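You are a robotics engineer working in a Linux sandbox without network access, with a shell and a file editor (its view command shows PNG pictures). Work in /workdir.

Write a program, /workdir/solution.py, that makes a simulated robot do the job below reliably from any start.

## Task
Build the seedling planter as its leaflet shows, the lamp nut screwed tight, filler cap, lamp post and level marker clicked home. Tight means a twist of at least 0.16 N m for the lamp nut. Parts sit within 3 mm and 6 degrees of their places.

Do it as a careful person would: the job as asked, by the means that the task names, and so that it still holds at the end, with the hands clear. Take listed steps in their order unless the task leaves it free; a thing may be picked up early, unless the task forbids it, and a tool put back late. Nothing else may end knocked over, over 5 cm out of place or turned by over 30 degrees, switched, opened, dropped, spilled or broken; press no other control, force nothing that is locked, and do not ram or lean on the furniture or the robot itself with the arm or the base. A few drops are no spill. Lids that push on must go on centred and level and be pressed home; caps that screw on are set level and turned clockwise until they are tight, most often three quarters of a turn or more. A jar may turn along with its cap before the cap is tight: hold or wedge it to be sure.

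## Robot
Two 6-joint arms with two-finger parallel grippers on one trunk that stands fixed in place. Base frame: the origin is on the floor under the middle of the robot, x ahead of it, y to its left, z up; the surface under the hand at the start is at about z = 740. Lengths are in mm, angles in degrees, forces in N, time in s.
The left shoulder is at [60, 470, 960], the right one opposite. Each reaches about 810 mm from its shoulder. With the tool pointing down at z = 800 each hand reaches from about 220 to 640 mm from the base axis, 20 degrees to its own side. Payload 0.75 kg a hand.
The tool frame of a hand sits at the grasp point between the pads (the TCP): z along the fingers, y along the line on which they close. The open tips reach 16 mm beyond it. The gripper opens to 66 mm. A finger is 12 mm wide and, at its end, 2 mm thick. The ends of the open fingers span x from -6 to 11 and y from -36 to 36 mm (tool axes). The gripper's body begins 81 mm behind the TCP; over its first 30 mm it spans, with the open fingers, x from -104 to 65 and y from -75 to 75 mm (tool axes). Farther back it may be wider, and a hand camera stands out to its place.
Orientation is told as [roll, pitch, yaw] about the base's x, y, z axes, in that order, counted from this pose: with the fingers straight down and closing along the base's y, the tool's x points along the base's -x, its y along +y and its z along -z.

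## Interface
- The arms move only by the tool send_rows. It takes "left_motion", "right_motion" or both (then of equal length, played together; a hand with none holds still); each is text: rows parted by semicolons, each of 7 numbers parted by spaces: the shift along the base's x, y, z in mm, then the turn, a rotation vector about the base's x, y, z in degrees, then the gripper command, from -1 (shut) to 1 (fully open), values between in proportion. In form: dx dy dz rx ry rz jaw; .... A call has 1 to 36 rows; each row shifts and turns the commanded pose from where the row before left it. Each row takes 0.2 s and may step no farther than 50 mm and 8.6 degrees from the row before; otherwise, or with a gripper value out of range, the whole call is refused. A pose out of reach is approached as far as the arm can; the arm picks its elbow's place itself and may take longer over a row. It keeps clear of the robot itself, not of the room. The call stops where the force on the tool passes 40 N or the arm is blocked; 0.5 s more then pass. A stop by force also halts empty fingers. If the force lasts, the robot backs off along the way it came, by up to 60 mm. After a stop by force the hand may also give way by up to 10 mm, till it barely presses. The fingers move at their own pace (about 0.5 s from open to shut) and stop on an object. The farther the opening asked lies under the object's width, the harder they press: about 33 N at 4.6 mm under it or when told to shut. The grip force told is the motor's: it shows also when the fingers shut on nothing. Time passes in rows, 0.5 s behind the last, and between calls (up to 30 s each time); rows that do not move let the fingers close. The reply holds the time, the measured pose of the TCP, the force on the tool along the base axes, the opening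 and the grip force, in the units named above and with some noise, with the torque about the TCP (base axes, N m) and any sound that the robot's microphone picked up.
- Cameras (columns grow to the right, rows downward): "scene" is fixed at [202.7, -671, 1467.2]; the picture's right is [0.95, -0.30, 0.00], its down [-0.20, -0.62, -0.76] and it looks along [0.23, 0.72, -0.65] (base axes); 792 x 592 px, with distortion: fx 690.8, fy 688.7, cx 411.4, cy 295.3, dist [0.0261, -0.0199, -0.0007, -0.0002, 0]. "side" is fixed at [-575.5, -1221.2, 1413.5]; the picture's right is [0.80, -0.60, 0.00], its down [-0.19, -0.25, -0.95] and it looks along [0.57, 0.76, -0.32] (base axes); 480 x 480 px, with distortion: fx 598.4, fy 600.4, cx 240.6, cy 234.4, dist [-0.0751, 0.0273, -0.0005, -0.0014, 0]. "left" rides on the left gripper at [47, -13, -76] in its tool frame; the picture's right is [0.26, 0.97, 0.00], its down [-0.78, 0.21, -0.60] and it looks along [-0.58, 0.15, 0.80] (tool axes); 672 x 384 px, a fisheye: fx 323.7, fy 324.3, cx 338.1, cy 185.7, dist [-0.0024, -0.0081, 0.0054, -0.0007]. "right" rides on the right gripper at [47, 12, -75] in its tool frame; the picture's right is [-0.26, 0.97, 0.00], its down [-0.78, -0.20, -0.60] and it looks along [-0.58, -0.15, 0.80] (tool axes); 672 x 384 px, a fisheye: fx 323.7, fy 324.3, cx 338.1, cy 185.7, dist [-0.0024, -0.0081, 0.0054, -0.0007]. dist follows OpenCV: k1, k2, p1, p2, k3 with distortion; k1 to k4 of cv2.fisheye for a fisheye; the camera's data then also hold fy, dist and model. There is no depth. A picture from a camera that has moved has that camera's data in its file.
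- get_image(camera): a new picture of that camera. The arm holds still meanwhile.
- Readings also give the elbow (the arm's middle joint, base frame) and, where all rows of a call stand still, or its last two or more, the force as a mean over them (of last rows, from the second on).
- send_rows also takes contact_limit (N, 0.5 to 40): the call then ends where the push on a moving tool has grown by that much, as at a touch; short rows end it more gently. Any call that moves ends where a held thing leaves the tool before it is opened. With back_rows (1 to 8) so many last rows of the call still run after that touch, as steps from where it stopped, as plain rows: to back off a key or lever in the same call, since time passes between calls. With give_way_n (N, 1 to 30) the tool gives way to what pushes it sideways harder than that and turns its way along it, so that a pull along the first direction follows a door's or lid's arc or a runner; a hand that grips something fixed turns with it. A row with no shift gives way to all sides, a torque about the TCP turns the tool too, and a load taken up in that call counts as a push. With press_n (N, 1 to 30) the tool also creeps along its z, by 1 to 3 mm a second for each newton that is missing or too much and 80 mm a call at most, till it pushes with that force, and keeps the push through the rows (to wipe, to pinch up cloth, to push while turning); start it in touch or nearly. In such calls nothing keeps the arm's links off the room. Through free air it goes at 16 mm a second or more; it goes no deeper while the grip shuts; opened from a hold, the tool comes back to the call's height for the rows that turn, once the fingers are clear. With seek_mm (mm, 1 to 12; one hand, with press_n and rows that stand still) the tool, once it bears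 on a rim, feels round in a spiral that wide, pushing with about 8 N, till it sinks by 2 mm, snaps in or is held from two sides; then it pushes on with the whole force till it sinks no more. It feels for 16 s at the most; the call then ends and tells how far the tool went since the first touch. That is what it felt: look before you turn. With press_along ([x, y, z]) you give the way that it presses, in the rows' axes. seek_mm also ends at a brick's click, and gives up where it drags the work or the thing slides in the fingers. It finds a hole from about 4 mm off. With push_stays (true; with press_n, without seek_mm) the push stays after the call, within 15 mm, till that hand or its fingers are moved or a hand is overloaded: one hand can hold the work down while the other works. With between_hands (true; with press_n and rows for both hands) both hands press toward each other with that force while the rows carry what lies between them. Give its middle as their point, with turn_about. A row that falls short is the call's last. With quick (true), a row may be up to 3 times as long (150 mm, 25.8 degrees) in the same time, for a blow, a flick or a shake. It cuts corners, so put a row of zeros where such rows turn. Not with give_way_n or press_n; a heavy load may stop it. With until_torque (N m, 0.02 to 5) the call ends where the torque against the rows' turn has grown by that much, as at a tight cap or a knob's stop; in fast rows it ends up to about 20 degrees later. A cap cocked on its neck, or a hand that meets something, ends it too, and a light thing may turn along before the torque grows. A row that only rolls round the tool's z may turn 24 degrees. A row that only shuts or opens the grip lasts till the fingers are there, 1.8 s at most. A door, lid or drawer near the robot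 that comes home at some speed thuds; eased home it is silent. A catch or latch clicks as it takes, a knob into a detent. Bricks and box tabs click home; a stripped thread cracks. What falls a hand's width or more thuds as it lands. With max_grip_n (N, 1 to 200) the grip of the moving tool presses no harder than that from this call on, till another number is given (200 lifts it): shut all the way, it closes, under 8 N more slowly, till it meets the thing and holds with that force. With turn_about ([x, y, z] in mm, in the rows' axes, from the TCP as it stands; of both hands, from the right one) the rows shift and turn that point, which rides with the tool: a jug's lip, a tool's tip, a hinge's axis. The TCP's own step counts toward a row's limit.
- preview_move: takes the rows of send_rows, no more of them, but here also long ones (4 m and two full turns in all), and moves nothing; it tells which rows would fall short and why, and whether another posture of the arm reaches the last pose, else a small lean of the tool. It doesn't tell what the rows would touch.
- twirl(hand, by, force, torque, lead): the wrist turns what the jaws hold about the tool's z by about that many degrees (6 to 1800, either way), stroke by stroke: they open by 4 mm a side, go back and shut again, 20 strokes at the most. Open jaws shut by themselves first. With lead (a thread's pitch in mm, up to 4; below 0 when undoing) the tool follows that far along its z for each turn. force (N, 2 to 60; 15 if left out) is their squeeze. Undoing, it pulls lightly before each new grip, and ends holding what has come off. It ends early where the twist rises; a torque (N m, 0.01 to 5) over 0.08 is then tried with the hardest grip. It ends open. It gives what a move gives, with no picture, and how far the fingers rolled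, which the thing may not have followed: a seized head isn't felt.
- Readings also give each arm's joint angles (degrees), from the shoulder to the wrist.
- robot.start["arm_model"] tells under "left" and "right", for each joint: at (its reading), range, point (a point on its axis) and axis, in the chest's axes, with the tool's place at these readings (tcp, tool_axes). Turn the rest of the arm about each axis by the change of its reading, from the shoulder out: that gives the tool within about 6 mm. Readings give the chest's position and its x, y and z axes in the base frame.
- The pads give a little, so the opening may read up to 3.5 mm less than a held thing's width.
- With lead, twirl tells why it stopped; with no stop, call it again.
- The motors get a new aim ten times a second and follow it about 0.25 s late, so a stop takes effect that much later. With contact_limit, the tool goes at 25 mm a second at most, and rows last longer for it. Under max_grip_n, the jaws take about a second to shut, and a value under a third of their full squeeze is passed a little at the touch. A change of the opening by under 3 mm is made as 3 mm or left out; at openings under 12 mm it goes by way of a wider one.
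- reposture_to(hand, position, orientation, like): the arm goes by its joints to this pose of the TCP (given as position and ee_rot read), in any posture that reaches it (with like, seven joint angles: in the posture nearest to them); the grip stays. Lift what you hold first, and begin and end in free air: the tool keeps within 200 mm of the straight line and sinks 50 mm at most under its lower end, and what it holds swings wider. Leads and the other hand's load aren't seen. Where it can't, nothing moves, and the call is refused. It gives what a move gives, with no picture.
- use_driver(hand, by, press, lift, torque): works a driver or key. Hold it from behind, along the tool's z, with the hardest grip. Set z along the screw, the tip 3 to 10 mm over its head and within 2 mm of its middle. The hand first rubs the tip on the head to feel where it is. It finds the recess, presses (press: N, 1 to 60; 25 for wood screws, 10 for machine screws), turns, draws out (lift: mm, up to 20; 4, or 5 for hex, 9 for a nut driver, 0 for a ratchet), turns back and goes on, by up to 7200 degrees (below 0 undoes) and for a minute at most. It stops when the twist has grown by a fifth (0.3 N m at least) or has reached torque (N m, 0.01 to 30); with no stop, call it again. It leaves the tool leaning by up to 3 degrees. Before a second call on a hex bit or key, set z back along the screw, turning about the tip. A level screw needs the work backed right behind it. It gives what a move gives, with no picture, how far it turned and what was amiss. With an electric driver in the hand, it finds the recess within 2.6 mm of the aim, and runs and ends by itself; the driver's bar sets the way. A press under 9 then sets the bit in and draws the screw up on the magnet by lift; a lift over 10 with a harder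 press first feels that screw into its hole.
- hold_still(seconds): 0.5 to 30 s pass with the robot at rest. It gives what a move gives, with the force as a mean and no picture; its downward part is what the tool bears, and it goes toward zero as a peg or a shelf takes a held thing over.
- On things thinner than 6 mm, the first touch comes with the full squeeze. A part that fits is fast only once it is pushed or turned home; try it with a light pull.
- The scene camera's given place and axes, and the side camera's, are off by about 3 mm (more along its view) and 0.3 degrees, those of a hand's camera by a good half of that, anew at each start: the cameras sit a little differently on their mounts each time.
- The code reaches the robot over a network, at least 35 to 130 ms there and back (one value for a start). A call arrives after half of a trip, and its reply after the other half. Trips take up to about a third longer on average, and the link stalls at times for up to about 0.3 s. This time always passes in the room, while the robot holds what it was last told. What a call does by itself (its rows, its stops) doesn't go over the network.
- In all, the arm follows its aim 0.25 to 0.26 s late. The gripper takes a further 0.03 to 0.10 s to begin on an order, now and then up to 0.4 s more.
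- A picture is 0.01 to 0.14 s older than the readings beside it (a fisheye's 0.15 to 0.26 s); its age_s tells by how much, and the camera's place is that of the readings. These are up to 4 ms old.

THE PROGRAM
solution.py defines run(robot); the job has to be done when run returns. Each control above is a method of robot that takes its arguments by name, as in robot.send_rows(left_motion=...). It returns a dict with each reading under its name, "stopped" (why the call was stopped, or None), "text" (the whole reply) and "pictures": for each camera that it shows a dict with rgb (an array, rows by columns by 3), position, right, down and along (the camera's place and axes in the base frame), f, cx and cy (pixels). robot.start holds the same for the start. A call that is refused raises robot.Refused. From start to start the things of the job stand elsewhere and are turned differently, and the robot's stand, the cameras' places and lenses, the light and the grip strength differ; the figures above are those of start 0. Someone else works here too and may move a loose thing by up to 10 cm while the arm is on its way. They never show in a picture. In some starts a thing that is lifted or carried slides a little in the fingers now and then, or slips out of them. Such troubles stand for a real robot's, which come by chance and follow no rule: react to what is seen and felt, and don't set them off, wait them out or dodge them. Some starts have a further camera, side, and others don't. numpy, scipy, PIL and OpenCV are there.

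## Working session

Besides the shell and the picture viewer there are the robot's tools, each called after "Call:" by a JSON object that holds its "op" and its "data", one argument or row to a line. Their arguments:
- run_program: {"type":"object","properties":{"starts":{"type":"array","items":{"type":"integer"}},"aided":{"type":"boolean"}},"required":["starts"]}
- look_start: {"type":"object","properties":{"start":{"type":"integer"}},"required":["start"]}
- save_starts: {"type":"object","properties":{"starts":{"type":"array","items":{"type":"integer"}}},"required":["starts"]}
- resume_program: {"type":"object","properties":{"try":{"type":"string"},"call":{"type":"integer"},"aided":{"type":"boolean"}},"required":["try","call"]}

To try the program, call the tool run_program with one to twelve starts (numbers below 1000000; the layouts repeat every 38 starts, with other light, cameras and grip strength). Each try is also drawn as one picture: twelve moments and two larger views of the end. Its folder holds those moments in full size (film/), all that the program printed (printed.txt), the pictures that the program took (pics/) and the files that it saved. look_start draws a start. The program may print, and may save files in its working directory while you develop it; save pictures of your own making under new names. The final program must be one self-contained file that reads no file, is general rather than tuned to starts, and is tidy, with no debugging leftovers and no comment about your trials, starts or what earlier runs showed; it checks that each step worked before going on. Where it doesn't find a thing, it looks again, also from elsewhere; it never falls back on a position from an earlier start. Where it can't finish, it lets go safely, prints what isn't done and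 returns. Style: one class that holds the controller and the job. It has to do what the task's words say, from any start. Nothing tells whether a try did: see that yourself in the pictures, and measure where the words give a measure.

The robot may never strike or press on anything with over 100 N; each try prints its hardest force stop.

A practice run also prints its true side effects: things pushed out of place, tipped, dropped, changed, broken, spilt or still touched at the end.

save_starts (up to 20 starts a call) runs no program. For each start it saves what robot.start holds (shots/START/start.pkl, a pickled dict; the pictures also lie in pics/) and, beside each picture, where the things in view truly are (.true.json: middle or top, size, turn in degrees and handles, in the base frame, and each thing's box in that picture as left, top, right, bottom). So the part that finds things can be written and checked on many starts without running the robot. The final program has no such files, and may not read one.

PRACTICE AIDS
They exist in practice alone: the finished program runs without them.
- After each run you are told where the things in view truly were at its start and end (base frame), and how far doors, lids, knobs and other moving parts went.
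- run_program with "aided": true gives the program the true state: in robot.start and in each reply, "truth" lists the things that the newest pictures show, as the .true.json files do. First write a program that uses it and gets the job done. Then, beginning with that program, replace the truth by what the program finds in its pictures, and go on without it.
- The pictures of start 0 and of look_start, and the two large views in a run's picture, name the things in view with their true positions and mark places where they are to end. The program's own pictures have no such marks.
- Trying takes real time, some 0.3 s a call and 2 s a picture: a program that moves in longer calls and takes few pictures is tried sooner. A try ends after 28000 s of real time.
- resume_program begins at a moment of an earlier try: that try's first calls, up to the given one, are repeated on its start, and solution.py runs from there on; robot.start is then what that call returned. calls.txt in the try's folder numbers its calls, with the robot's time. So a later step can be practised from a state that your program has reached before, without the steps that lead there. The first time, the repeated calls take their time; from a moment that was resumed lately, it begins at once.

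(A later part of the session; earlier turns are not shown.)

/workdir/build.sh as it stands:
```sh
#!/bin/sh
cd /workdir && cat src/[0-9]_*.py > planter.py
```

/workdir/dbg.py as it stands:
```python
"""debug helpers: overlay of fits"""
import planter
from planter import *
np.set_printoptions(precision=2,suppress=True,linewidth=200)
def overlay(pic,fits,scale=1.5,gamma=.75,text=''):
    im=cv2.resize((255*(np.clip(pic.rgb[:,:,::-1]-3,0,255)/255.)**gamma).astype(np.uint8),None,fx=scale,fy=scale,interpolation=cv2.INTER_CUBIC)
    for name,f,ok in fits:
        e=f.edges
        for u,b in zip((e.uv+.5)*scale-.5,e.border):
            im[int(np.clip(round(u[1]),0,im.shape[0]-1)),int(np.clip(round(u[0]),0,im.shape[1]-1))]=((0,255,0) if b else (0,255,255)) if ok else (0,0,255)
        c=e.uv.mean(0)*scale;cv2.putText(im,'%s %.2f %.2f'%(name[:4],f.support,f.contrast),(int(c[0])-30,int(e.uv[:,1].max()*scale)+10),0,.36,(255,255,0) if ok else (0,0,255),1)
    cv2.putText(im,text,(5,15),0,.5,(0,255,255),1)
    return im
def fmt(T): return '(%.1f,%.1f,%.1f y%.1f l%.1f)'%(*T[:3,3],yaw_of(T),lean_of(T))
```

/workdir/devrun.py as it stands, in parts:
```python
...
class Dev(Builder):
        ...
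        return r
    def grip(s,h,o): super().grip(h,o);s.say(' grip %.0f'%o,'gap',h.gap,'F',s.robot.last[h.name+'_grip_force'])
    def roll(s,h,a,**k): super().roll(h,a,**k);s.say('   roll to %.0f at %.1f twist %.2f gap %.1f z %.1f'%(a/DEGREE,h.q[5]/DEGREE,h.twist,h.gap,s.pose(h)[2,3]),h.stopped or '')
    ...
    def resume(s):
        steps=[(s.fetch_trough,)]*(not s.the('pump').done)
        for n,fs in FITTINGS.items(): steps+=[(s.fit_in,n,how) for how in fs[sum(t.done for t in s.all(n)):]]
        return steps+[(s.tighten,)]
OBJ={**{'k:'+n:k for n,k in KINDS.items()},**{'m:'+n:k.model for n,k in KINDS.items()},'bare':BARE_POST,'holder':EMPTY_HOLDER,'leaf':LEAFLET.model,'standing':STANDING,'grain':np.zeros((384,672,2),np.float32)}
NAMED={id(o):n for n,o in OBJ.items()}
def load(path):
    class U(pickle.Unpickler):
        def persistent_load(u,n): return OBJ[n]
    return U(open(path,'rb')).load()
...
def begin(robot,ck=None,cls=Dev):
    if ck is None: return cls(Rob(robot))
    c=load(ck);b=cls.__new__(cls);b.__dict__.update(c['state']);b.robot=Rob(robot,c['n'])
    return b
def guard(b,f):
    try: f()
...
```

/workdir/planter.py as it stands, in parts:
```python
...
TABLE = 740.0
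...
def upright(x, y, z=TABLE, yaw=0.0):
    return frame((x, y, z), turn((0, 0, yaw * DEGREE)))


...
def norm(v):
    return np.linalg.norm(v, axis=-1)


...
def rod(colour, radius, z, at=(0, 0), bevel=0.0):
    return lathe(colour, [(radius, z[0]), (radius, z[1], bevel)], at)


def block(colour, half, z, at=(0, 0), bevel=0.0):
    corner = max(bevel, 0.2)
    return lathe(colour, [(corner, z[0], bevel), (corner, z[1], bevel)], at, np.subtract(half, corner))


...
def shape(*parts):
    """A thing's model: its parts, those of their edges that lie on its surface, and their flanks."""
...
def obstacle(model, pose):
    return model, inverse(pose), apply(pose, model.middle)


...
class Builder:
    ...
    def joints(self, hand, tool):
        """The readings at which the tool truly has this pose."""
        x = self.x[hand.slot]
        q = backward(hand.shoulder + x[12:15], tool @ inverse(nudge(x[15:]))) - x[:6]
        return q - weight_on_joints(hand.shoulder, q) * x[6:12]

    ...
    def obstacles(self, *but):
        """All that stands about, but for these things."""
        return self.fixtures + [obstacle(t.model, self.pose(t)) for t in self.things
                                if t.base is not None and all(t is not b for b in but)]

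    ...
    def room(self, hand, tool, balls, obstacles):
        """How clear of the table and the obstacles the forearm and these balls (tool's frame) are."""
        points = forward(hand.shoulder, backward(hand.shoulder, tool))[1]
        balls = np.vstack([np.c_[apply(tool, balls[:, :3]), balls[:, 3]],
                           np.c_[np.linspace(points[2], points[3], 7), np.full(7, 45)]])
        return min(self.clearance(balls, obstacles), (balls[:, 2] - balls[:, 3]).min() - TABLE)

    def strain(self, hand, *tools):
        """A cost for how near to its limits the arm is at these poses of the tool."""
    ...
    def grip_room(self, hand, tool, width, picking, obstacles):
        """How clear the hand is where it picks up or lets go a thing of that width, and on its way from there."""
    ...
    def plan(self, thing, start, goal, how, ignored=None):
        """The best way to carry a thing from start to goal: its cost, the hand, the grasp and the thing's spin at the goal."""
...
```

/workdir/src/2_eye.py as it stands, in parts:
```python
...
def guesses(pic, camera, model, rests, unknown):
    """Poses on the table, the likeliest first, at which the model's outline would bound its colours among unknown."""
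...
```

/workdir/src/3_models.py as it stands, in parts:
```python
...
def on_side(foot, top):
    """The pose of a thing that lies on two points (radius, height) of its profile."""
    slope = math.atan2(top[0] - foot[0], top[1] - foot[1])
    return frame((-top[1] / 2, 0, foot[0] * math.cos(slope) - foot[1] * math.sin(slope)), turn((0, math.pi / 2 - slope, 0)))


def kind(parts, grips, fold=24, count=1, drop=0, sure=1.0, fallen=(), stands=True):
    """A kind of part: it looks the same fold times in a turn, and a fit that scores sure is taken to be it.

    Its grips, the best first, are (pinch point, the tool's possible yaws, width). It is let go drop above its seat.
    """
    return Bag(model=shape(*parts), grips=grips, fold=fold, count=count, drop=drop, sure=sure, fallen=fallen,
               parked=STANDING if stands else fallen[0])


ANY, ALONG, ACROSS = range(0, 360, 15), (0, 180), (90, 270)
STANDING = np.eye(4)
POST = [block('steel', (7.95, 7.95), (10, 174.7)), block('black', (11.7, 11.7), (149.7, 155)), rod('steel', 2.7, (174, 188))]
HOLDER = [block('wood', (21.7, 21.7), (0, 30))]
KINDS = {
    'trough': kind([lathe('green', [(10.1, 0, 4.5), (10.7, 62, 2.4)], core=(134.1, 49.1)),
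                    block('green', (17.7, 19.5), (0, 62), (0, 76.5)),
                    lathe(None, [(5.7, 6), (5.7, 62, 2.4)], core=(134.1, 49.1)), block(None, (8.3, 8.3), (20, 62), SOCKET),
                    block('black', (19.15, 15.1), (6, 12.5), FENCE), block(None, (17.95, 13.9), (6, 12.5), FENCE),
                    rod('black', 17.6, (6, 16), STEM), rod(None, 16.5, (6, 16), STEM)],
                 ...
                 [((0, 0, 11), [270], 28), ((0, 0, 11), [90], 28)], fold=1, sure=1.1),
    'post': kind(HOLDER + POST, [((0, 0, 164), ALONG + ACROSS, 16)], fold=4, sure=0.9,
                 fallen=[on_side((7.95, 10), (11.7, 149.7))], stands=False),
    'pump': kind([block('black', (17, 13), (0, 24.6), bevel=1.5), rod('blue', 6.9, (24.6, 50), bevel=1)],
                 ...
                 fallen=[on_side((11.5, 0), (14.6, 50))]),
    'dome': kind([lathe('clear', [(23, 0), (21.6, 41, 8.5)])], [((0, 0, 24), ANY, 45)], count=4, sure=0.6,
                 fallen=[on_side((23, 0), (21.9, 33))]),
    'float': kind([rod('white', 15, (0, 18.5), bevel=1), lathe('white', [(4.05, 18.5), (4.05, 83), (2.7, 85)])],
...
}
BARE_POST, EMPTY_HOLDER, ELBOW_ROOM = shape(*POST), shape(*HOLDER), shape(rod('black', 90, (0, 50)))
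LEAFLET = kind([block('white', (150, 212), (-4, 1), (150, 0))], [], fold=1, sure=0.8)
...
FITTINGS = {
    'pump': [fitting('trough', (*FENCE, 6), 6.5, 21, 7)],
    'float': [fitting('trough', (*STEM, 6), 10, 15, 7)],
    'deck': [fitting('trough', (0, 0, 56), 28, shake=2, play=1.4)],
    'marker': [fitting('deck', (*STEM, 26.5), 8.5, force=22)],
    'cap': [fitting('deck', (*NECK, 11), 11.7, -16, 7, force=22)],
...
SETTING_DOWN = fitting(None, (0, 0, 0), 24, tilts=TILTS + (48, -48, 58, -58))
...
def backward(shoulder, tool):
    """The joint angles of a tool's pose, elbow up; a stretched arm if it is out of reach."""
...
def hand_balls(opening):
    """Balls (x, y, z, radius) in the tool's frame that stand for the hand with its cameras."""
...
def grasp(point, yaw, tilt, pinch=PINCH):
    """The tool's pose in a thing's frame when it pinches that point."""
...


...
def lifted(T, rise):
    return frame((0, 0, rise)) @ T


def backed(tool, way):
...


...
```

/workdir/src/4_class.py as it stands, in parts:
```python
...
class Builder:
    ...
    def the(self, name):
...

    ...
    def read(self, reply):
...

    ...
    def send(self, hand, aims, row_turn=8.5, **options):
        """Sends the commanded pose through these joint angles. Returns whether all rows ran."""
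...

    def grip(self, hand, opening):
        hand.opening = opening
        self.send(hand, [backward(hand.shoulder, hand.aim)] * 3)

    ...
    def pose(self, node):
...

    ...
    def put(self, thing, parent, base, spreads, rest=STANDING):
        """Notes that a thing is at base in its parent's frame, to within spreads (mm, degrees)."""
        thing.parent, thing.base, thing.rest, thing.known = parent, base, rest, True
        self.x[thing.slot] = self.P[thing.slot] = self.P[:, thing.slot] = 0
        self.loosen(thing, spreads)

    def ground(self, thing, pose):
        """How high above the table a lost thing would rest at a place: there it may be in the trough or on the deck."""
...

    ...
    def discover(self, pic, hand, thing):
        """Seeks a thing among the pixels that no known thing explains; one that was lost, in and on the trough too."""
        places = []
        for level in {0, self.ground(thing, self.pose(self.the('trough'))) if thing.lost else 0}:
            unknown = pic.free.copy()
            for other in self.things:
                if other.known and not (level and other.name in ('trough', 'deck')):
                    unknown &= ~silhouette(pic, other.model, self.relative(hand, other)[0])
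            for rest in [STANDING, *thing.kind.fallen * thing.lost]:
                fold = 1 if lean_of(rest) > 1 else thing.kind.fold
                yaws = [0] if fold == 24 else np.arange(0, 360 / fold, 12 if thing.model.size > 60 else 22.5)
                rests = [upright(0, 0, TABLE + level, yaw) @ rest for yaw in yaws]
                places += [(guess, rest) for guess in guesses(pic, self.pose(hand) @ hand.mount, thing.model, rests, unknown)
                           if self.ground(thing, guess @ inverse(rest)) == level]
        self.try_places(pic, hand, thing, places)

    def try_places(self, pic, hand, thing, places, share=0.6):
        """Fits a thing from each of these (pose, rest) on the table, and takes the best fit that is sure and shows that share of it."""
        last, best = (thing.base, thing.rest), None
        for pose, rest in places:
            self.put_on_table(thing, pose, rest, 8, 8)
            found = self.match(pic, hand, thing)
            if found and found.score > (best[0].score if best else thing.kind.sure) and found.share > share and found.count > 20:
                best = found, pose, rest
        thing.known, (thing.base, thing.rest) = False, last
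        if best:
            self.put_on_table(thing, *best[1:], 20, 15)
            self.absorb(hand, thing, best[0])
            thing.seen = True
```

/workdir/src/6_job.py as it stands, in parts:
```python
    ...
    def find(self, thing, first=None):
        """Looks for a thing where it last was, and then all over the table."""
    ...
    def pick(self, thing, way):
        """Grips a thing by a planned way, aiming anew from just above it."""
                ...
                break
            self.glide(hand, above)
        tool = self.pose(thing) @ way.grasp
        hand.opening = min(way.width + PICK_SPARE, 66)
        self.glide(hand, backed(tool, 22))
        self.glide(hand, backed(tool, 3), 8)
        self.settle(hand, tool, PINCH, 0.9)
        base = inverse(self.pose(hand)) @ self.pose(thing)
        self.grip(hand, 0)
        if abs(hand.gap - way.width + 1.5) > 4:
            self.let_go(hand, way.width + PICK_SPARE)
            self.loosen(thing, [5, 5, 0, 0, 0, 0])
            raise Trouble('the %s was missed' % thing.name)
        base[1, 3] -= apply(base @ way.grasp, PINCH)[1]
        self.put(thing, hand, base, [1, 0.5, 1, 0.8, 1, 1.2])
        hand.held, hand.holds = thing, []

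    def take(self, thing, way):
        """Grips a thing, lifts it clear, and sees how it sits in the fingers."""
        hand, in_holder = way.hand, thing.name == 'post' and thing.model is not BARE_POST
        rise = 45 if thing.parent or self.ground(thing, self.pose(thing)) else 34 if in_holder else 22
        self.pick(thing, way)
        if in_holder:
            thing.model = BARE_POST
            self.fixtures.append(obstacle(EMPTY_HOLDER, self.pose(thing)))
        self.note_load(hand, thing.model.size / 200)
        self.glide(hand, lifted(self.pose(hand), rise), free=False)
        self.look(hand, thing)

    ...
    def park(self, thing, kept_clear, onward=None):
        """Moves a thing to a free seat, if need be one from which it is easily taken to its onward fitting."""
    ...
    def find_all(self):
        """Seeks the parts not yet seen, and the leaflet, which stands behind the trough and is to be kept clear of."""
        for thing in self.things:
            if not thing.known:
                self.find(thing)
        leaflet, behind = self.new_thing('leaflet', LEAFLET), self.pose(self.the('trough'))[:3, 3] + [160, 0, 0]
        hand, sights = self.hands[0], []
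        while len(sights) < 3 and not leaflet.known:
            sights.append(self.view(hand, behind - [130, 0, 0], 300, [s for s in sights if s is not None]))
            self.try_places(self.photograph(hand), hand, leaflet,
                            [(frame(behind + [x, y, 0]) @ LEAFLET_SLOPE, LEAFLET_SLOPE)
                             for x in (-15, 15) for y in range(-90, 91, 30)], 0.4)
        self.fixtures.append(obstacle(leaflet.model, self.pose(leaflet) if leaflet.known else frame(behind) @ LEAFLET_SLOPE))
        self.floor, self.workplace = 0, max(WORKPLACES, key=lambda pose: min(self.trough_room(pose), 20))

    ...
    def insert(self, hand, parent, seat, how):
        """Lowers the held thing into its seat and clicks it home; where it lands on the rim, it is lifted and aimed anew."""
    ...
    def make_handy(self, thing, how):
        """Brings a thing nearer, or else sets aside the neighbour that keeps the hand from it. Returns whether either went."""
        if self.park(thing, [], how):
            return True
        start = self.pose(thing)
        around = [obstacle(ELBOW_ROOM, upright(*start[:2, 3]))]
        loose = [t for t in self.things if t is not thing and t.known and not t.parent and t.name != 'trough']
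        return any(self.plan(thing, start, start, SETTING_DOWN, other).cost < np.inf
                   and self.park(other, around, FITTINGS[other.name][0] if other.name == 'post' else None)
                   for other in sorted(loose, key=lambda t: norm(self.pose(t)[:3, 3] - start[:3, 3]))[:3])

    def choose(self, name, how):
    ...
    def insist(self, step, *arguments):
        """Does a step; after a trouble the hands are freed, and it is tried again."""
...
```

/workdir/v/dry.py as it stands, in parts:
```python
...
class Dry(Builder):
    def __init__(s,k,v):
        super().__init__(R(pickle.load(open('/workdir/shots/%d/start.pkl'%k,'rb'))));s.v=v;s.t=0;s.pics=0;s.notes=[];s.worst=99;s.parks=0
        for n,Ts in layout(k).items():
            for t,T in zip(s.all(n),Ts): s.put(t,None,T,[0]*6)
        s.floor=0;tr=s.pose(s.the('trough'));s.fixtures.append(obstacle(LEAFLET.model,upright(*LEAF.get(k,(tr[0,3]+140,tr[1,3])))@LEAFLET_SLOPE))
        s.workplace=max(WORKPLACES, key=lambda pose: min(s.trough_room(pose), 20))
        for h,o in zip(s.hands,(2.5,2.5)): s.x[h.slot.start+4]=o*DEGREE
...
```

```bash
cd /workdir && python - <<'E'
import re
def sub(f,a,b,n=1):
    s=open(f).read();assert s.count(a)>=1,(f,a);assert n==0 or s.count(a)==n,(f,a,s.count(a));open(f,'w').write(s.replace(a,b))
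sub('src/3_models.py','''def kind(parts, grips, fold=24, count=1, drop=0, sure=1.0, fallen=(), stands=True):
    """A kind of part: it looks the same fold times in a turn, and a fit that scores sure is taken to be it.

    Its grips, the best first, are (pinch point, the tool's possible yaws, width). It is let go drop above its seat.
    """
    return Bag(model=shape(*parts), grips=grips, fold=fold, count=count, drop=drop, sure=sure, fallen=fallen,
               parked=STANDING if stands else fallen[0])
''','''def kind(parts, grips, fold=24, count=1, drop=0, sure=1.0, fallen=(), squeeze=200, holder=()):
    """A kind of part: it looks the same fold times in a turn, and a fit that scores sure is taken to be it.

    Its grips, the best first, are (pinch point, the tool's possible yaws, width); they press with no more than squeeze.
    It is let go drop above its seat. One that has a holder stands only in that, and is otherwise laid down.
    """
    return Bag(model=shape(*parts), standing=shape(*holder, *parts), grips=grips, fold=fold, count=count, drop=drop, sure=sure,
               fallen=fallen, squeeze=squeeze, parked=fallen[0] if holder else STANDING)
''')
sub('src/3_models.py','''POST = [block('steel', (7.95, 7.95), (10, 174.7)), block('black', (11.7, 11.7), (149.7, 155)), rod('steel', 2.7, (174, 188))]
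HOLDER = [block('wood', (21.7, 21.7), (0, 30))]
''','''HOLDER = block('wood', (21.7, 21.7), (0, 30))
''')
sub('src/3_models.py','''    'post': kind(HOLDER + POST, [((0, 0, 164), ALONG + ACROSS, 16)], fold=4, sure=0.9,
                 fallen=[on_side((7.95, 10), (11.7, 149.7))], stands=False),''','''    'post': kind([block('steel', (7.95, 7.95), (10, 174.7)), block('black', (11.7, 11.7), (149.7, 155)),
                  rod('steel', 2.7, (174, 188))], [((0, 0, 164), ALONG + ACROSS, 16)], fold=4, sure=0.9,
                 fallen=[on_side((7.95, 10), (11.7, 149.7))], holder=[HOLDER]),''')
sub('src/3_models.py','''count=4, sure=0.6,
''','''count=4, sure=0.6, squeeze=10,
''')
sub('src/3_models.py','''BARE_POST, EMPTY_HOLDER, ELBOW_ROOM = shape(*POST), shape(*HOLDER), shape(rod('black', 90, (0, 50)))''','''ELBOW_ROOM = shape(rod('black', 90, (0, 50)))''')
sub('src/4_class.py','''    def grip(self, hand, opening):
        hand.opening = opening
        self.send(hand, [backward(hand.shoulder, hand.aim)] * 3)''','''    def grip(self, hand, opening, squeeze=200):
        hand.opening = opening
        self.send(hand, [backward(hand.shoulder, hand.aim)] * 3, max_grip_n=squeeze)''')
sub('src/4_class.py','''        thing.parent, thing.base, thing.rest, thing.known = parent, base, rest, True
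''','''        thing.parent, thing.base, thing.rest, thing.known = parent, base, rest, True
        thing.model = thing.kind.standing if parent is None and rest is STANDING else thing.kind.model
''')
sub('src/4_class.py','''                yaws = [0] if fold == 24 else np.arange(0, 360 / fold, 12 if thing.model.size > 60 else 22.5)
                rests = [upright(0, 0, TABLE + level, yaw) @ rest for yaw in yaws]
                places += [(guess, rest) for guess in guesses(pic, self.pose(hand) @ hand.mount, thing.model, rests, unknown)''','''                model = thing.kind.standing if rest is STANDING else thing.kind.model
                yaws = [0] if fold == 24 else np.arange(0, 360 / fold, 12 if model.size > 60 else 22.5)
                rests = [upright(0, 0, TABLE + level, yaw) @ rest for yaw in yaws]
                places += [(guess, rest) for guess in guesses(pic, self.pose(hand) @ hand.mount, model, rests, unknown)''')
sub('src/4_class.py','''        last, best = (thing.base, thing.rest), None''','''        last, best = (thing.base, thing.rest, thing.model), None''')
sub('src/4_class.py','''thing.known, (thing.base, thing.rest) = False, last''','''thing.known, (thing.base, thing.rest, thing.model) = False, last''')
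sub('src/6_job.py','''        self.grip(hand, 0)
        if abs(hand.gap''','''        self.grip(hand, 0, thing.kind.squeeze)
        if abs(hand.gap''')
sub('src/6_job.py','''        hand, in_holder = way.hand, thing.name == 'post' and thing.model is not BARE_POST
        rise = 45 if thing.parent or self.ground(thing, self.pose(thing)) else 34 if in_holder else 22
        self.pick(thing, way)
        if in_holder:
            thing.model = BARE_POST
            self.fixtures.append(obstacle(EMPTY_HOLDER, self.pose(thing)))
''','''        hand = way.hand
        rise = 45 if thing.parent or self.ground(thing, self.pose(thing)) else 34 if thing.name == 'post' else 22
        self.pick(thing, way)
''')
sub('src/6_job.py','''        self.floor, self.workplace = 0,''','''        self.fixtures.append(obstacle(shape(HOLDER), self.pose(self.the('post'))))
        self.floor, self.workplace = 0,''')
sub('src/6_job.py','''        loose = [t for t in self.things if t is not thing and t.known and not t.parent and t.name != 'trough']
        return any(self.plan(thing, start, start, SETTING_DOWN, other).cost < np.inf
                   and self.park(other, around, FITTINGS[other.name][0] if other.name == 'post' else None)
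                   for other in sorted(loose, key=lambda t: norm(self.pose(t)[:3, 3] - start[:3, 3]))[:3])
''','''        loose = [t for t in self.things if t is not thing and not t.parent and t.name != 'trough']
        for other in sorted(loose, key=lambda t: norm(self.pose(t)[:3, 3] - start[:3, 3]))[:3]:
            if self.plan(thing, start, start, SETTING_DOWN, other).cost < np.inf:
                if not other.known:
                    self.find(other)
                    return True
                if self.park(other, around, FITTINGS['post'][0] if other.name == 'post' else None):
                    return True
        return False
''')
sub('devrun.py',"""'bare':BARE_POST,'holder':EMPTY_HOLDER,""","""**{'s:'+n:k.standing for n,k in KINDS.items()},'bare':KINDS['post'].model,'holder':shape(HOLDER),""")
sub('devrun.py',"""def grip(s,h,o): super().grip(h,o);""","""def grip(s,h,o,*a): super().grip(h,o,*a);""")
sub('devrun.py',"""    return b
def guard""","""    for t in b.things: t.model=t.kind.standing if t.parent is None and t.rest is STANDING else t.kind.model
    return b
def guard""")
sub('v/dry.py',"def grip(s,h,o):","def grip(s,h,o,*a):")
E
./build.sh; cat > solution.py <<'E'
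import sys;sys.path.insert(0,'/workdir')
from devrun import *
def run(robot):
    b=begin(robot,'/workdir/runs/028_start15/ck_474.pkl')
    b.fixtures.append(obstacle(shape(HOLDER), b.pose(b.the('post'))))
    def go():
        for st in b.resume()[:3]: b.insist(*st)
    guard(b,go)
E
OMP_NUM_THREADS=1 timeout 300 python v/dry.py -v 15 | tail -32
```

```text
   drop (287.2,40.5,774.5 y-179.6 l0.0) [ -62.   35.   -7.    0.   59. -107.]
PICK pot (501.0,404.0,740.0 y0.0 l0.0) left cost 0.0 tilt 0 [ -8.  33.   6.   0.  48. -68.]
   drop (357.2,41.0,774.5 y-179.6 l0.0) [ -55.   41.  -19.    0.   65. -115.]
PICK pot (670.0,407.0,740.0 y0.0 l0.0) left cost 0.2 tilt -10 [  -4.   59.  -43.   -5.   63. -153.]
   drop (427.2,41.5,774.5 y-179.6 l0.0) [ -48.   44.  -21.   -5.   56. -151.]
PICK pot (678.0,290.0,740.0 y0.0 l0.0) left cost 0.6 tilt 20 [-16.  59. -42.   1.  51.  -2.]
   drop (497.2,42.0,774.5 y-179.6 l0.0) [-46.  48. -29.   7.  49. -20.]
PICK plug (390.0,489.0,740.0 y0.0 l0.0) left cost 0.0 tilt 0 [ 3. 18. 34. -0. 36.  3.]
   drop (287.2,40.5,776.5 y-179.6 l0.0) [-62.  35.  -8.  -0.  60. -62.]
PICK plug (507.0,465.0,740.0 y0.0 l0.0) left cost 0.0 tilt 0 [-1. 33.  5.  0. 50. -1.]
   drop (357.2,41.0,776.5 y-179.6 l0.0) [-55.  42. -21.   0.  67. -55.]
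PICK plug (584.0,510.0,740.0 y0.0 l0.0) left cost 0.0 tilt 0 [  5.  46. -20.   0.  61. -85.]
   drop (427.2,41.5,776.5 y-179.6 l0.0) [ -49.   50.  -37.   -0.   75. -140.]
PICK plug (773.0,405.0,740.0 y0.0 l0.0) left cost 2.8 tilt -38 [  -3.   65.  -49.  -12.   34. -161.]
   drop (497.2,42.0,776.5 y-179.6 l0.0) [-52.  42. -11.  42.  32. 113.]
PICK dome (424.0,-368.0,740.0 y0.0 l0.0) right cost 0.0 tilt 0 [15. 26. 23. -0. 38. 15.]
   drop (287.2,40.5,806.5 y-179.6 l0.0) [ 66.  50. -37.   0.  75.  65.]
PICK dome (521.0,-398.0,740.0 y0.0 l0.0) right cost 0.1 tilt 10 [  7.  34.   9.   6.  36. -27.]
   drop (357.2,41.0,806.5 y-179.6 l0.0) [ 61.  51. -38.  -6.  67.  33.]
PICK dome (610.0,-362.0,740.0 y0.0 l0.0) right cost 0.5 tilt -20 [  8.  43.  -6.  13.  33. 149.]
   drop (427.2,41.5,806.5 y-179.6 l0.0) [  57.   51.  -37.  -11.   55. -149.]
PICK post (686.0,-296.0,740.0 y0.0 l0.0) right cost 3.2 tilt 45 [ 20.  37. -17. -29.  27.  41.]
   drop (247.1,-300.0,747.7 y0.0 l88.5) [ 19.  57. -21.  13.  94.  15.]
PICK dome (777.0,-300.0,740.0 y0.0 l0.0) right cost 6.4 tilt -52 [  17.   68.  -44.  -43.   17. -128.]
   drop (497.2,42.0,806.5 y-179.6 l0.0) [ 38.  56. -32.  59.  44.  92.]
PICK post (247.1,-300.0,747.7 y0.0 l88.5) right cost 4.1 tilt -52 [  20.   50.  -11.   12.   84. -165.]
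   drop (392.9,-59.0,766.5 y-179.6 l0.0) [ 68.  25.   5. -62.  53. -77.]
PICK head (508.8,-282.4,740.0 y175.6 l0.0) right cost 0.0 tilt 0 [ 23.  43.  -6.   0.  51. -62.]
   drop (392.9,-59.0,921.5 y-179.6 l0.0) [ 51.  38. -35.   0.  85. -39.]
PICK nut (262.0,-160.0,740.0 y0.0 l0.0) right cost 0.0 tilt 0 [  57.   27.   26.    0.   34. -138.]
   drop (392.9,-59.0,949.1 y-179.6 l0.0) [ 51.  37. -38.  -0.  89. 148.]
15 t=842 pics=131 cpu=19 pumL0/0P floL0/0P capL0/0P nutR0/0P marR0/0P troR1/-10 troL0/10 pumL0/-10 floL0/0 decL0/0 marR0/0 capL1/-20 potL0/0 potL0/0 potL0/-10 potL1/20 pluL0/0 pluL0/0 pluL0/0 pluL3/-38 domR0/0 domR0/10 domR0/-20 posR3/45P domR6/-52 posR4/-52 heaR0/0 nutR0/0
```

Call:
{"op": "resume_program", "data": {
  "try": "028_start15",
  "call": 474,
  "aided": true
}}

```text
start 15: the program ran to its end; ended at 782 s after 0 calls; force stops 0; side effects: none; picture: runs/029_start15/film.png
truly, at the start (base frame, mm): planter trough middle [594.0, 30.0, 771.0], turned -87.0 degrees; water pump middle [349.0, 102.0, 765.0], turned -63.0 degrees; level float middle [414.0, 68.0, 782.0], turned -115.0 degrees; planter deck middle [476.0, 294.0, 757.0], turned -4.0 degrees; net pot middle [373.0, 410.0, 760.0], turned -82.0 degrees; seedling plug middle [390.0, 489.0, 770.0], turned -67.0 degrees; grow dome middle [424.0, -368.0, 760.0], turned -94.0 degrees; net pot middle [501.0, 404.0, 760.0], turned -85.0 degrees; seedling plug middle [507.0, 465.0, 770.0], turned -40.0 degrees; grow dome middle [521.0, -398.0, 760.0], turned -119.0 degrees; net pot middle [678.0, 290.0, 760.0], turned -87.0 degrees; seedling plug middle [584.0, 510.0, 770.0], turned -18.0 degrees; grow dome middle [610.0, -362.0, 760.0], turned -88.0 degrees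; net pot middle [670.0, 407.0, 760.0], turned -85.0 degrees; seedling plug middle [773.0, 405.0, 770.0], turned 32.0 degrees; grow dome middle [777.0, -300.0, 760.0], turned -66.0 degrees
truly, at the end (base frame, mm): planter trough middle [399.0, 6.0, 771.0], turned -179.0 degrees; water pump middle [445.0, -3.0, 771.0], turned 1.0 degrees; level float middle [295.0, -7.0, 788.0], turned -114.0 degrees; planter deck middle [398.0, 24.0, 813.0], turned -179.0 degrees; net pot middle [293.0, 45.0, 794.0], turned -77.0 degrees; seedling plug middle [293.0, 45.0, 806.0], turned -64.0 degrees; grow dome middle [293.0, 45.0, 826.0], turned -97.0 degrees; net pot middle [363.0, 44.0, 794.0], turned -74.0 degrees; seedling plug middle [363.0, 44.0, 806.0], turned -27.0 degrees; grow dome middle [363.0, 45.0, 826.0], turned -119.0 degrees; net pot middle [503.0, 47.0, 794.0], turned -102.0 degrees; seedling plug middle [432.0, 45.0, 806.0], turned -13.0 degrees; grow dome middle [432.0, 45.0, 826.0], turned -90.0 degrees; net pot middle [432.0, 45.0, 794.0], turned -70.0 degrees; seedling plug middle [503.0, 47.0, 806.0], turned 33.0 degrees; grow dome middle [777.0, -300.0, 760.0], turned -66.0 degrees
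#474 CHECKPOINT fit_in dome t=782 real 952
Trouble: no way to carry the dome.
Trouble: no way to carry the dome.
Trouble: no way to carry the dome.
Trouble: no way to carry the dome.
Trouble: no way to carry the dome.
Trouble: no way to carry the dome.
Traceback (most recent call last):
  File "/workdir/devrun.py", line 93, in guard
    try: f()
         ~^^
  File "solution.py", line 7, in go
    for st in b.resume()[:3]: b.insist(*st)
                              ~~~~~~~~^^^^^
  File "/workdir/devrun.py", line 66, in insist
    return super().insist(step,*a)
           ~~~~~~~~~~~~~~^^^^^^^^^
  File "/workdir/planter.py", line 1713, in insist
    return step(*arguments)
  File "/workdir/planter.py", line 1650, in fit_in
    thing, way = self.choose(name, how)
                 ~~~~~~~~~~~^^^^^^^^^^^
  File "/workdir/planter.py", line 1643, in choose
    raise Trouble('no way to carry the %s' % name)
planter.Trouble: no way to carry the dome
#474 CHECKPOINT end t=782 real 955
trough(397.8,24.9,740.0 y-178.7 l0.1); deck(398.5,23.3,795.2 y-178.9 l0.4); head(508.6,-280.2,739.6 y175.2 l0.1); post(687.2,-296.1,739.8 y0.2 l0.2); pump(443.6,-2.0,746.0 y-178.6 l0.1); pot(502.1,47.7,773.5 y-178.9 l1.0); pot(293.5,43.4,774.6 y-178.9 l0.2); pot(433.0,45.9,774.3 y-178.9 l0.7); pot(362.9,44.8,774.2 y-178.9 l0.4); plug(293.8,43.9,775.8 y-178.9 l1.0); plug(432.9,46.0,775.8 y-178.9 l0.4); plug(502.7,47.3,775.7 y-178.9 l0.9); plug(362.9,45.0,775.8 y-178.9 l0.8); dome(293.2,43.6,805.7 y-178.9 l1.1); dome(432.5,45.6,806.0 y-178.9 l1.0); dome(362.6,44.8,805.9 y-178.9 l0.9); dome(777.5,-300.5,739.9 y-0.0 l0.0); float(293.4,-8.2,746.5 y-178.7 l0.2); cap(504.0,-4.7,805.9 y-178.9 l0.3); nut(441.4,-302.2,739.3 y0.0 l0.1); marker(294.6,-8.9,821.7 y-178.9 l1.2)
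left off [ 0.75  0.37 -0.4  -1.72  0.83  1.24] sag [ 0.   -0.01 -0.04  0.    0.04  0.  ] shift [-0.75  0.75  0.18] lag [-0.08 -0.15 -0.09 -0.44 -0.31 -0.3   0.17  1.11  0.45  0.02  0.15  0.09]
right off [-0.64  0.09  0.49  2.25 -0.45 -3.32] sag [ 0.   -0.   -0.07 -0.16 -0.15  0.  ] shift [ 1.09 -3.39  1.56] lag [-0.08 -0.16 -0.05 -0.62 -0.26 -0.3   0.11  1.45  0.39  0.05  0.14  0.11]
```

```bash
cd /workdir && cat v/t21.py; cat > v/t25.py <<'E'
import sys;sys.path.insert(0,'/workdir')
from devrun import *
class R: start={};Refused=Exception
b=begin(R(),'runs/028_start15/ck_474.pkl');post=b.the('post');b.fixtures.append(obstacle(shape(HOLDER), b.pose(post)))
t=[d for d in b.all('dome') if not d.done][0];h=b.hands[1];ob=b.obstacles(t,post)
for z in (24,29):
  for tilt in (38,-38,45,-45,48,-48,52,-52,58,-58):
    for yaw in range(0,360,15):
        tool=b.pose(t)@grasp((0,0,z),yaw,tilt)
        s=b.strain(h,tool,backed(tool,HOVER),lifted(tool,40))
        if s<np.inf: print(z,tilt,yaw,'%.1f'%s,(b.joints(h,tool)/DEGREE).round(0),'%.1f'%b.grip_room(h,tool,45,True,ob),'%.1f'%b.room(h,tool,hand_balls(63),ob))
print(np.array(R and pickle.load(open('shots/15/start.pkl','rb'))['arm_model']['right']['range']))
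PO=pickle.load(open('/workdir/v/poses.pkl','rb'))
for k in range(38): print(k,[tuple(T[:2,3].round().astype(int)) for T in PO[k]['dome'] if T[0,3]>680])
E
python v/t25.py | sed 's/np.int64//g'
```

```text
import sys;sys.path.insert(0,'/workdir');sys.path.insert(0,'/workdir/v')
from dry import *
k=int(sys.argv[1]);name=sys.argv[2]
b=Dry(k,0)
try: b.job()
except Trouble as e: print(e)
t=[t for t in b.all(name) if not t.done][-1];T=b.pose(t);print(fmt(T))
obs=b.obstacles(t);point,yaws,w=t.kind.grips[0]
for h in b.hands:
  for tilt in SETTING_DOWN.tilts:
    for yaw in range(0,360,5):
        tool=T@grasp(point,yaw,tilt)
        s=b.strain(h,tool)
        if s<np.inf: print(h.name,tilt,yaw,'%.1f %.1f %.1f'%(s,b.strain(h,backed(tool,HOVER)),b.strain(h,lifted(tool,40))),(b.joints(h,tool)/DEGREE).round(),'room %.0f'%b.grip_room(h,tool,w,True,obs),'%.0f'%b.room(h,tool,hand_balls(58),obs))
24 58 0 3.1 [ 18.  68. -41. -72.  16.  82.] -18.3 -18.3
24 -58 180 3.3 [ 19.  68. -39. -77.  16. -92.] -9.8 -9.8
29 48 15 1.7 [ 14.  68. -48.   1.  22.  -1.] 3.7 3.7
29 -52 180 2.0 [  18.   68.  -44.  -45.   21. -124.] 6.4 6.4
29 58 0 3.0 [ 18.  67. -40. -71.  17.  81.] -14.4 -14.4
29 58 30 2.6 [  9.  68. -42.  66.  20. -76.] 6.3 6.3
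29 -58 180 3.2 [ 19.  67. -39. -76.  16. -93.] -4.8 -4.8
29 -58 210 2.7 [  9.  68. -40.  70.  20. 100.] -4.8 -4.8
[[-175.  175.]
 [-104.   70.]
 [   0.    0.]
 [   2.  178.]
 [-175.  175.]
 [-105.  126.]
 [-175.  175.]]
0 []
1 [((752), (-351))]
2 [((715), (-360))]
3 [((743), (-279))]
4 [((694), (-364))]
5 []
6 [((761), (-328))]
7 [((749), (-388))]
8 [((734), (-357))]
9 [((761), (-356))]
10 [((688), (-366))]
11 [((790), (-374))]
12 [((748), (-385))]
13 [((697), (-401))]
14 [((740), (-382))]
15 [((777), (-300))]
16 [((693), (-380))]
17 [((760), (-247))]
18 [((726), (-236))]
19 [((741), (-374))]
20 [((751), (-340))]
21 []
22 [((762), (-386))]
23 [((741), (-300))]
24 [((774), (-298))]
25 []
26 [((778), (-311))]
27 [((759), (-306))]
28 [((693), (-242))]
29 [((786), (-361))]
30 [((732), (-383))]
31 [((767), (-266))]
32 []
33 [((752), (-261))]
34 [((743), (-326))]
35 [((747), (-268))]
36 [((716), (-397))]
37 []
```

```bash
cd /workdir && cat > v/sub.py <<'E'
def sub(f,a,b,n=1):
    s=open(f).read();assert s.count(a)>=1,(f,a);assert n==0 or s.count(a)==n,(f,a,s.count(a));open(f,'w').write(s.replace(a,b))
E
python - <<'E'
from v.sub import sub
sub('src/3_models.py','''[((0, 0, 24), ANY, 45)], count=4, sure=0.6, squeeze=10,
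                 fallen''','''[((0, 0, 24), ANY, 45), ((0, 0, 30), ANY, 45)], count=4,
                 sure=0.6, squeeze=10, fallen''')
sub('v/dry.py',"        s.workplace=","        s.fixtures.append(obstacle(shape(HOLDER), s.pose(s.the('post'))))\n        s.workplace=")
E
./build.sh
```

```text
(no output)
```

Call:
{"op": "resume_program", "data": {
  "try": "028_start15",
  "call": 474,
  "aided": true
}}

```text
start 15: the program ran to its end; ended at 954 s after 105 calls; force stops 0; side effects: none; picture: runs/030_start15/film.png
truly, at the start (base frame, mm): planter trough middle [594.0, 30.0, 771.0], turned -87.0 degrees; water pump middle [349.0, 102.0, 765.0], turned -63.0 degrees; level float middle [414.0, 68.0, 782.0], turned -115.0 degrees; planter deck middle [476.0, 294.0, 757.0], turned -4.0 degrees; net pot middle [373.0, 410.0, 760.0], turned -82.0 degrees; seedling plug middle [390.0, 489.0, 770.0], turned -67.0 degrees; grow dome middle [424.0, -368.0, 760.0], turned -94.0 degrees; net pot middle [501.0, 404.0, 760.0], turned -85.0 degrees; seedling plug middle [507.0, 465.0, 770.0], turned -40.0 degrees; grow dome middle [521.0, -398.0, 760.0], turned -119.0 degrees; net pot middle [678.0, 290.0, 760.0], turned -87.0 degrees; seedling plug middle [584.0, 510.0, 770.0], turned -18.0 degrees; grow dome middle [610.0, -362.0, 760.0], turned -88.0 degrees; net pot middle [670.0, 407.0, 760.0], turned -85.0 degrees; seedling plug middle [773.0, 405.0, 770.0], turned 32.0 degrees; grow dome middle [777.0, -300.0, 760.0], turned -66.0 degrees
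truly, at the end (base frame, mm): planter trough middle [399.0, 6.0, 771.0], turned -179.0 degrees; level float middle [295.0, -7.0, 788.0], turned -114.0 degrees; planter deck middle [398.0, 24.0, 813.0], turned -179.0 degrees; net pot middle [293.0, 45.0, 794.0], turned -77.0 degrees; seedling plug middle [293.0, 45.0, 806.0], turned -64.0 degrees; grow dome middle [293.0, 45.0, 826.0], turned -97.0 degrees; net pot middle [363.0, 44.0, 794.0], turned -74.0 degrees; seedling plug middle [363.0, 44.0, 806.0], turned -27.0 degrees; grow dome middle [363.0, 45.0, 826.0], turned -119.0 degrees; net pot middle [504.0, 47.0, 794.0], turned -104.0 degrees; seedling plug middle [432.0, 45.0, 806.0], turned -13.0 degrees; grow dome middle [432.0, 45.0, 826.0], turned -90.0 degrees; net pot middle [432.0, 45.0, 794.0], turned -70.0 degrees; seedling plug middle [504.0, 47.0, 806.0], turned 31.0 degrees; grow dome middle [504.0, 48.0, 826.0], turned 26.0 degrees; grow lamp middle [399.0, 1.0, 930.0], turned -179.0 degrees
#570    drive r 1 mv [ 0.2 -0.4 -0.1 -0.2  0.   0.2] err [-0.05  0.29  0.22 -0.15 -0.13 -0.12] tcp [ 0.6 -0.9 -3.8] 
#571    drive r 1 mv [ 0.1 -0.3 -0.2  0.2  0.1  0.1] err [ 0.1   0.27  0.13 -0.05 -0.18  0.03] tcp [-0.5  0.6 -3.2] 
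#572    drive r 1 mv [-0.1 -0.3 -0.1  0.1  0.2 -0. ] err [-0.03  0.21  0.21 -0.04 -0.21 -0.1 ] tcp [ 0.3 -0.3 -3.1] 
#573    drive r 1 mv [ 0.  -0.2 -0.2  0.   0.2  0.1] err [ 0.08  0.14 -0.17 -0.03  0.23 -0.12] tcp [-0.6  0.2 -0.5] 
#574    drive r 12 mv [-3.8 -0.1  3.1  8.5 -2.9 -4.2] err [ 0.14 -0.12 -0.07 -0.04 -0.26  0.14] tcp [-0.2  1.6  1.6] C F[16.1, 20.2, 2.7] gap 27.3
#575  look r head[] d=[-0.1 -0.   0.   0.   0.  -0. ] post[0.74/0.90/68] d=[ 0.1  0.2 -0.1  0.   0.  -0. ]
#575  miss head [ 0.4 -0.9 12.2  0.3 -0.1  0. ]
#576    drive r 4 mv [-0.1  0.3  2.6  0.1 -2.6 -0.5] err [ 0.05 -0.32 -0.24  0.12 -0.06 -0.04] tcp [0.2 1.6 4.4] C F[1.4, 3.8, 5.2] gap 27.3
#576  miss head [ 0.2 -0.9  0.3 -0.1  0.   0.1]
#577  grip 37 gap 37.4 F 0.1
#578    drive r 5 mv [-0.6 -2.1 -4.9 -0.1  7.   0.3] err [-0.08  0.13  0.1   0.04 -0.1  -0.07] tcp [ 0.5 -0.3 -1.7] C F[1.6, 0.6, -7.5] gap 37.4
#579  look r head[0.95/0.90/81] d=[ 0.4 -0.1  0.1  2.1  0.3 -0. ] post[0.65/-0.01/54] d=[-0.1  0.3 -0.   0.1  0.  -0. ]
#579  miss head [ 0.4 -0.2  0.2  2.   0.2 -0. ]
#579 CHECKPOINT end t=954 real 347
trough(398.7,23.4,740.1 y-178.9 l0.3); deck(398.5,21.9,796.2 y-178.7 l0.2); head(400.2,-54.9,921.3 y-178.6 l2.2); post(400.0,-55.7,766.2 y-178.6 l0.3); pump(444.4,-3.7,746.0 y-178.9 l0.2); pot(502.0,46.4,774.1 y-178.7 l1.0); pot(293.3,41.5,775.6 y-178.7 l0.4); pot(432.9,44.4,775.1 y-178.7 l0.5); pot(362.8,43.1,775.1 y-178.7 l0.6); plug(293.7,42.0,776.9 y-178.7 l0.7); plug(432.8,44.6,776.6 y-178.7 l0.4); plug(502.6,46.1,776.3 y-178.7 l0.6); plug(362.8,43.3,776.7 y-178.7 l0.5); dome(293.1,41.9,806.7 y-178.7 l1.3); dome(432.4,44.3,806.8 y-178.7 l0.7); dome(362.5,43.3,806.8 y-178.7 l0.8); dome(503.4,45.6,806.2 y-178.7 l1.0); float(294.1,-9.2,746.5 y-178.9 l0.3); cap(504.0,-5.8,806.9 y-178.7 l0.1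); nut(458.8,-251.1,740.0 y0.0 l0.0); marker(294.8,-10.5,823.1 y-178.7 l1.2)
left off [ 0.71  0.38 -0.4  -1.72  0.83  1.24] sag [ 0.   -0.01 -0.04  0.    0.04  0.  ] shift [-0.61  0.99  0.22] lag [-0.08 -0.15 -0.09 -0.44 -0.31 -0.3   0.17  1.11  0.45  0.02  0.15  0.09]
right off [-0.65  0.04  0.53  2.24 -0.47 -3.28] sag [ 0.   -0.01 -0.06 -0.07 -0.14  0.  ] shift [ 0.93 -3.13  1.37] lag [-0.08 -0.15 -0.05 -0.61 -0.37 -0.3   0.13  0.99  0.36  0.13  0.21  0.18]
```

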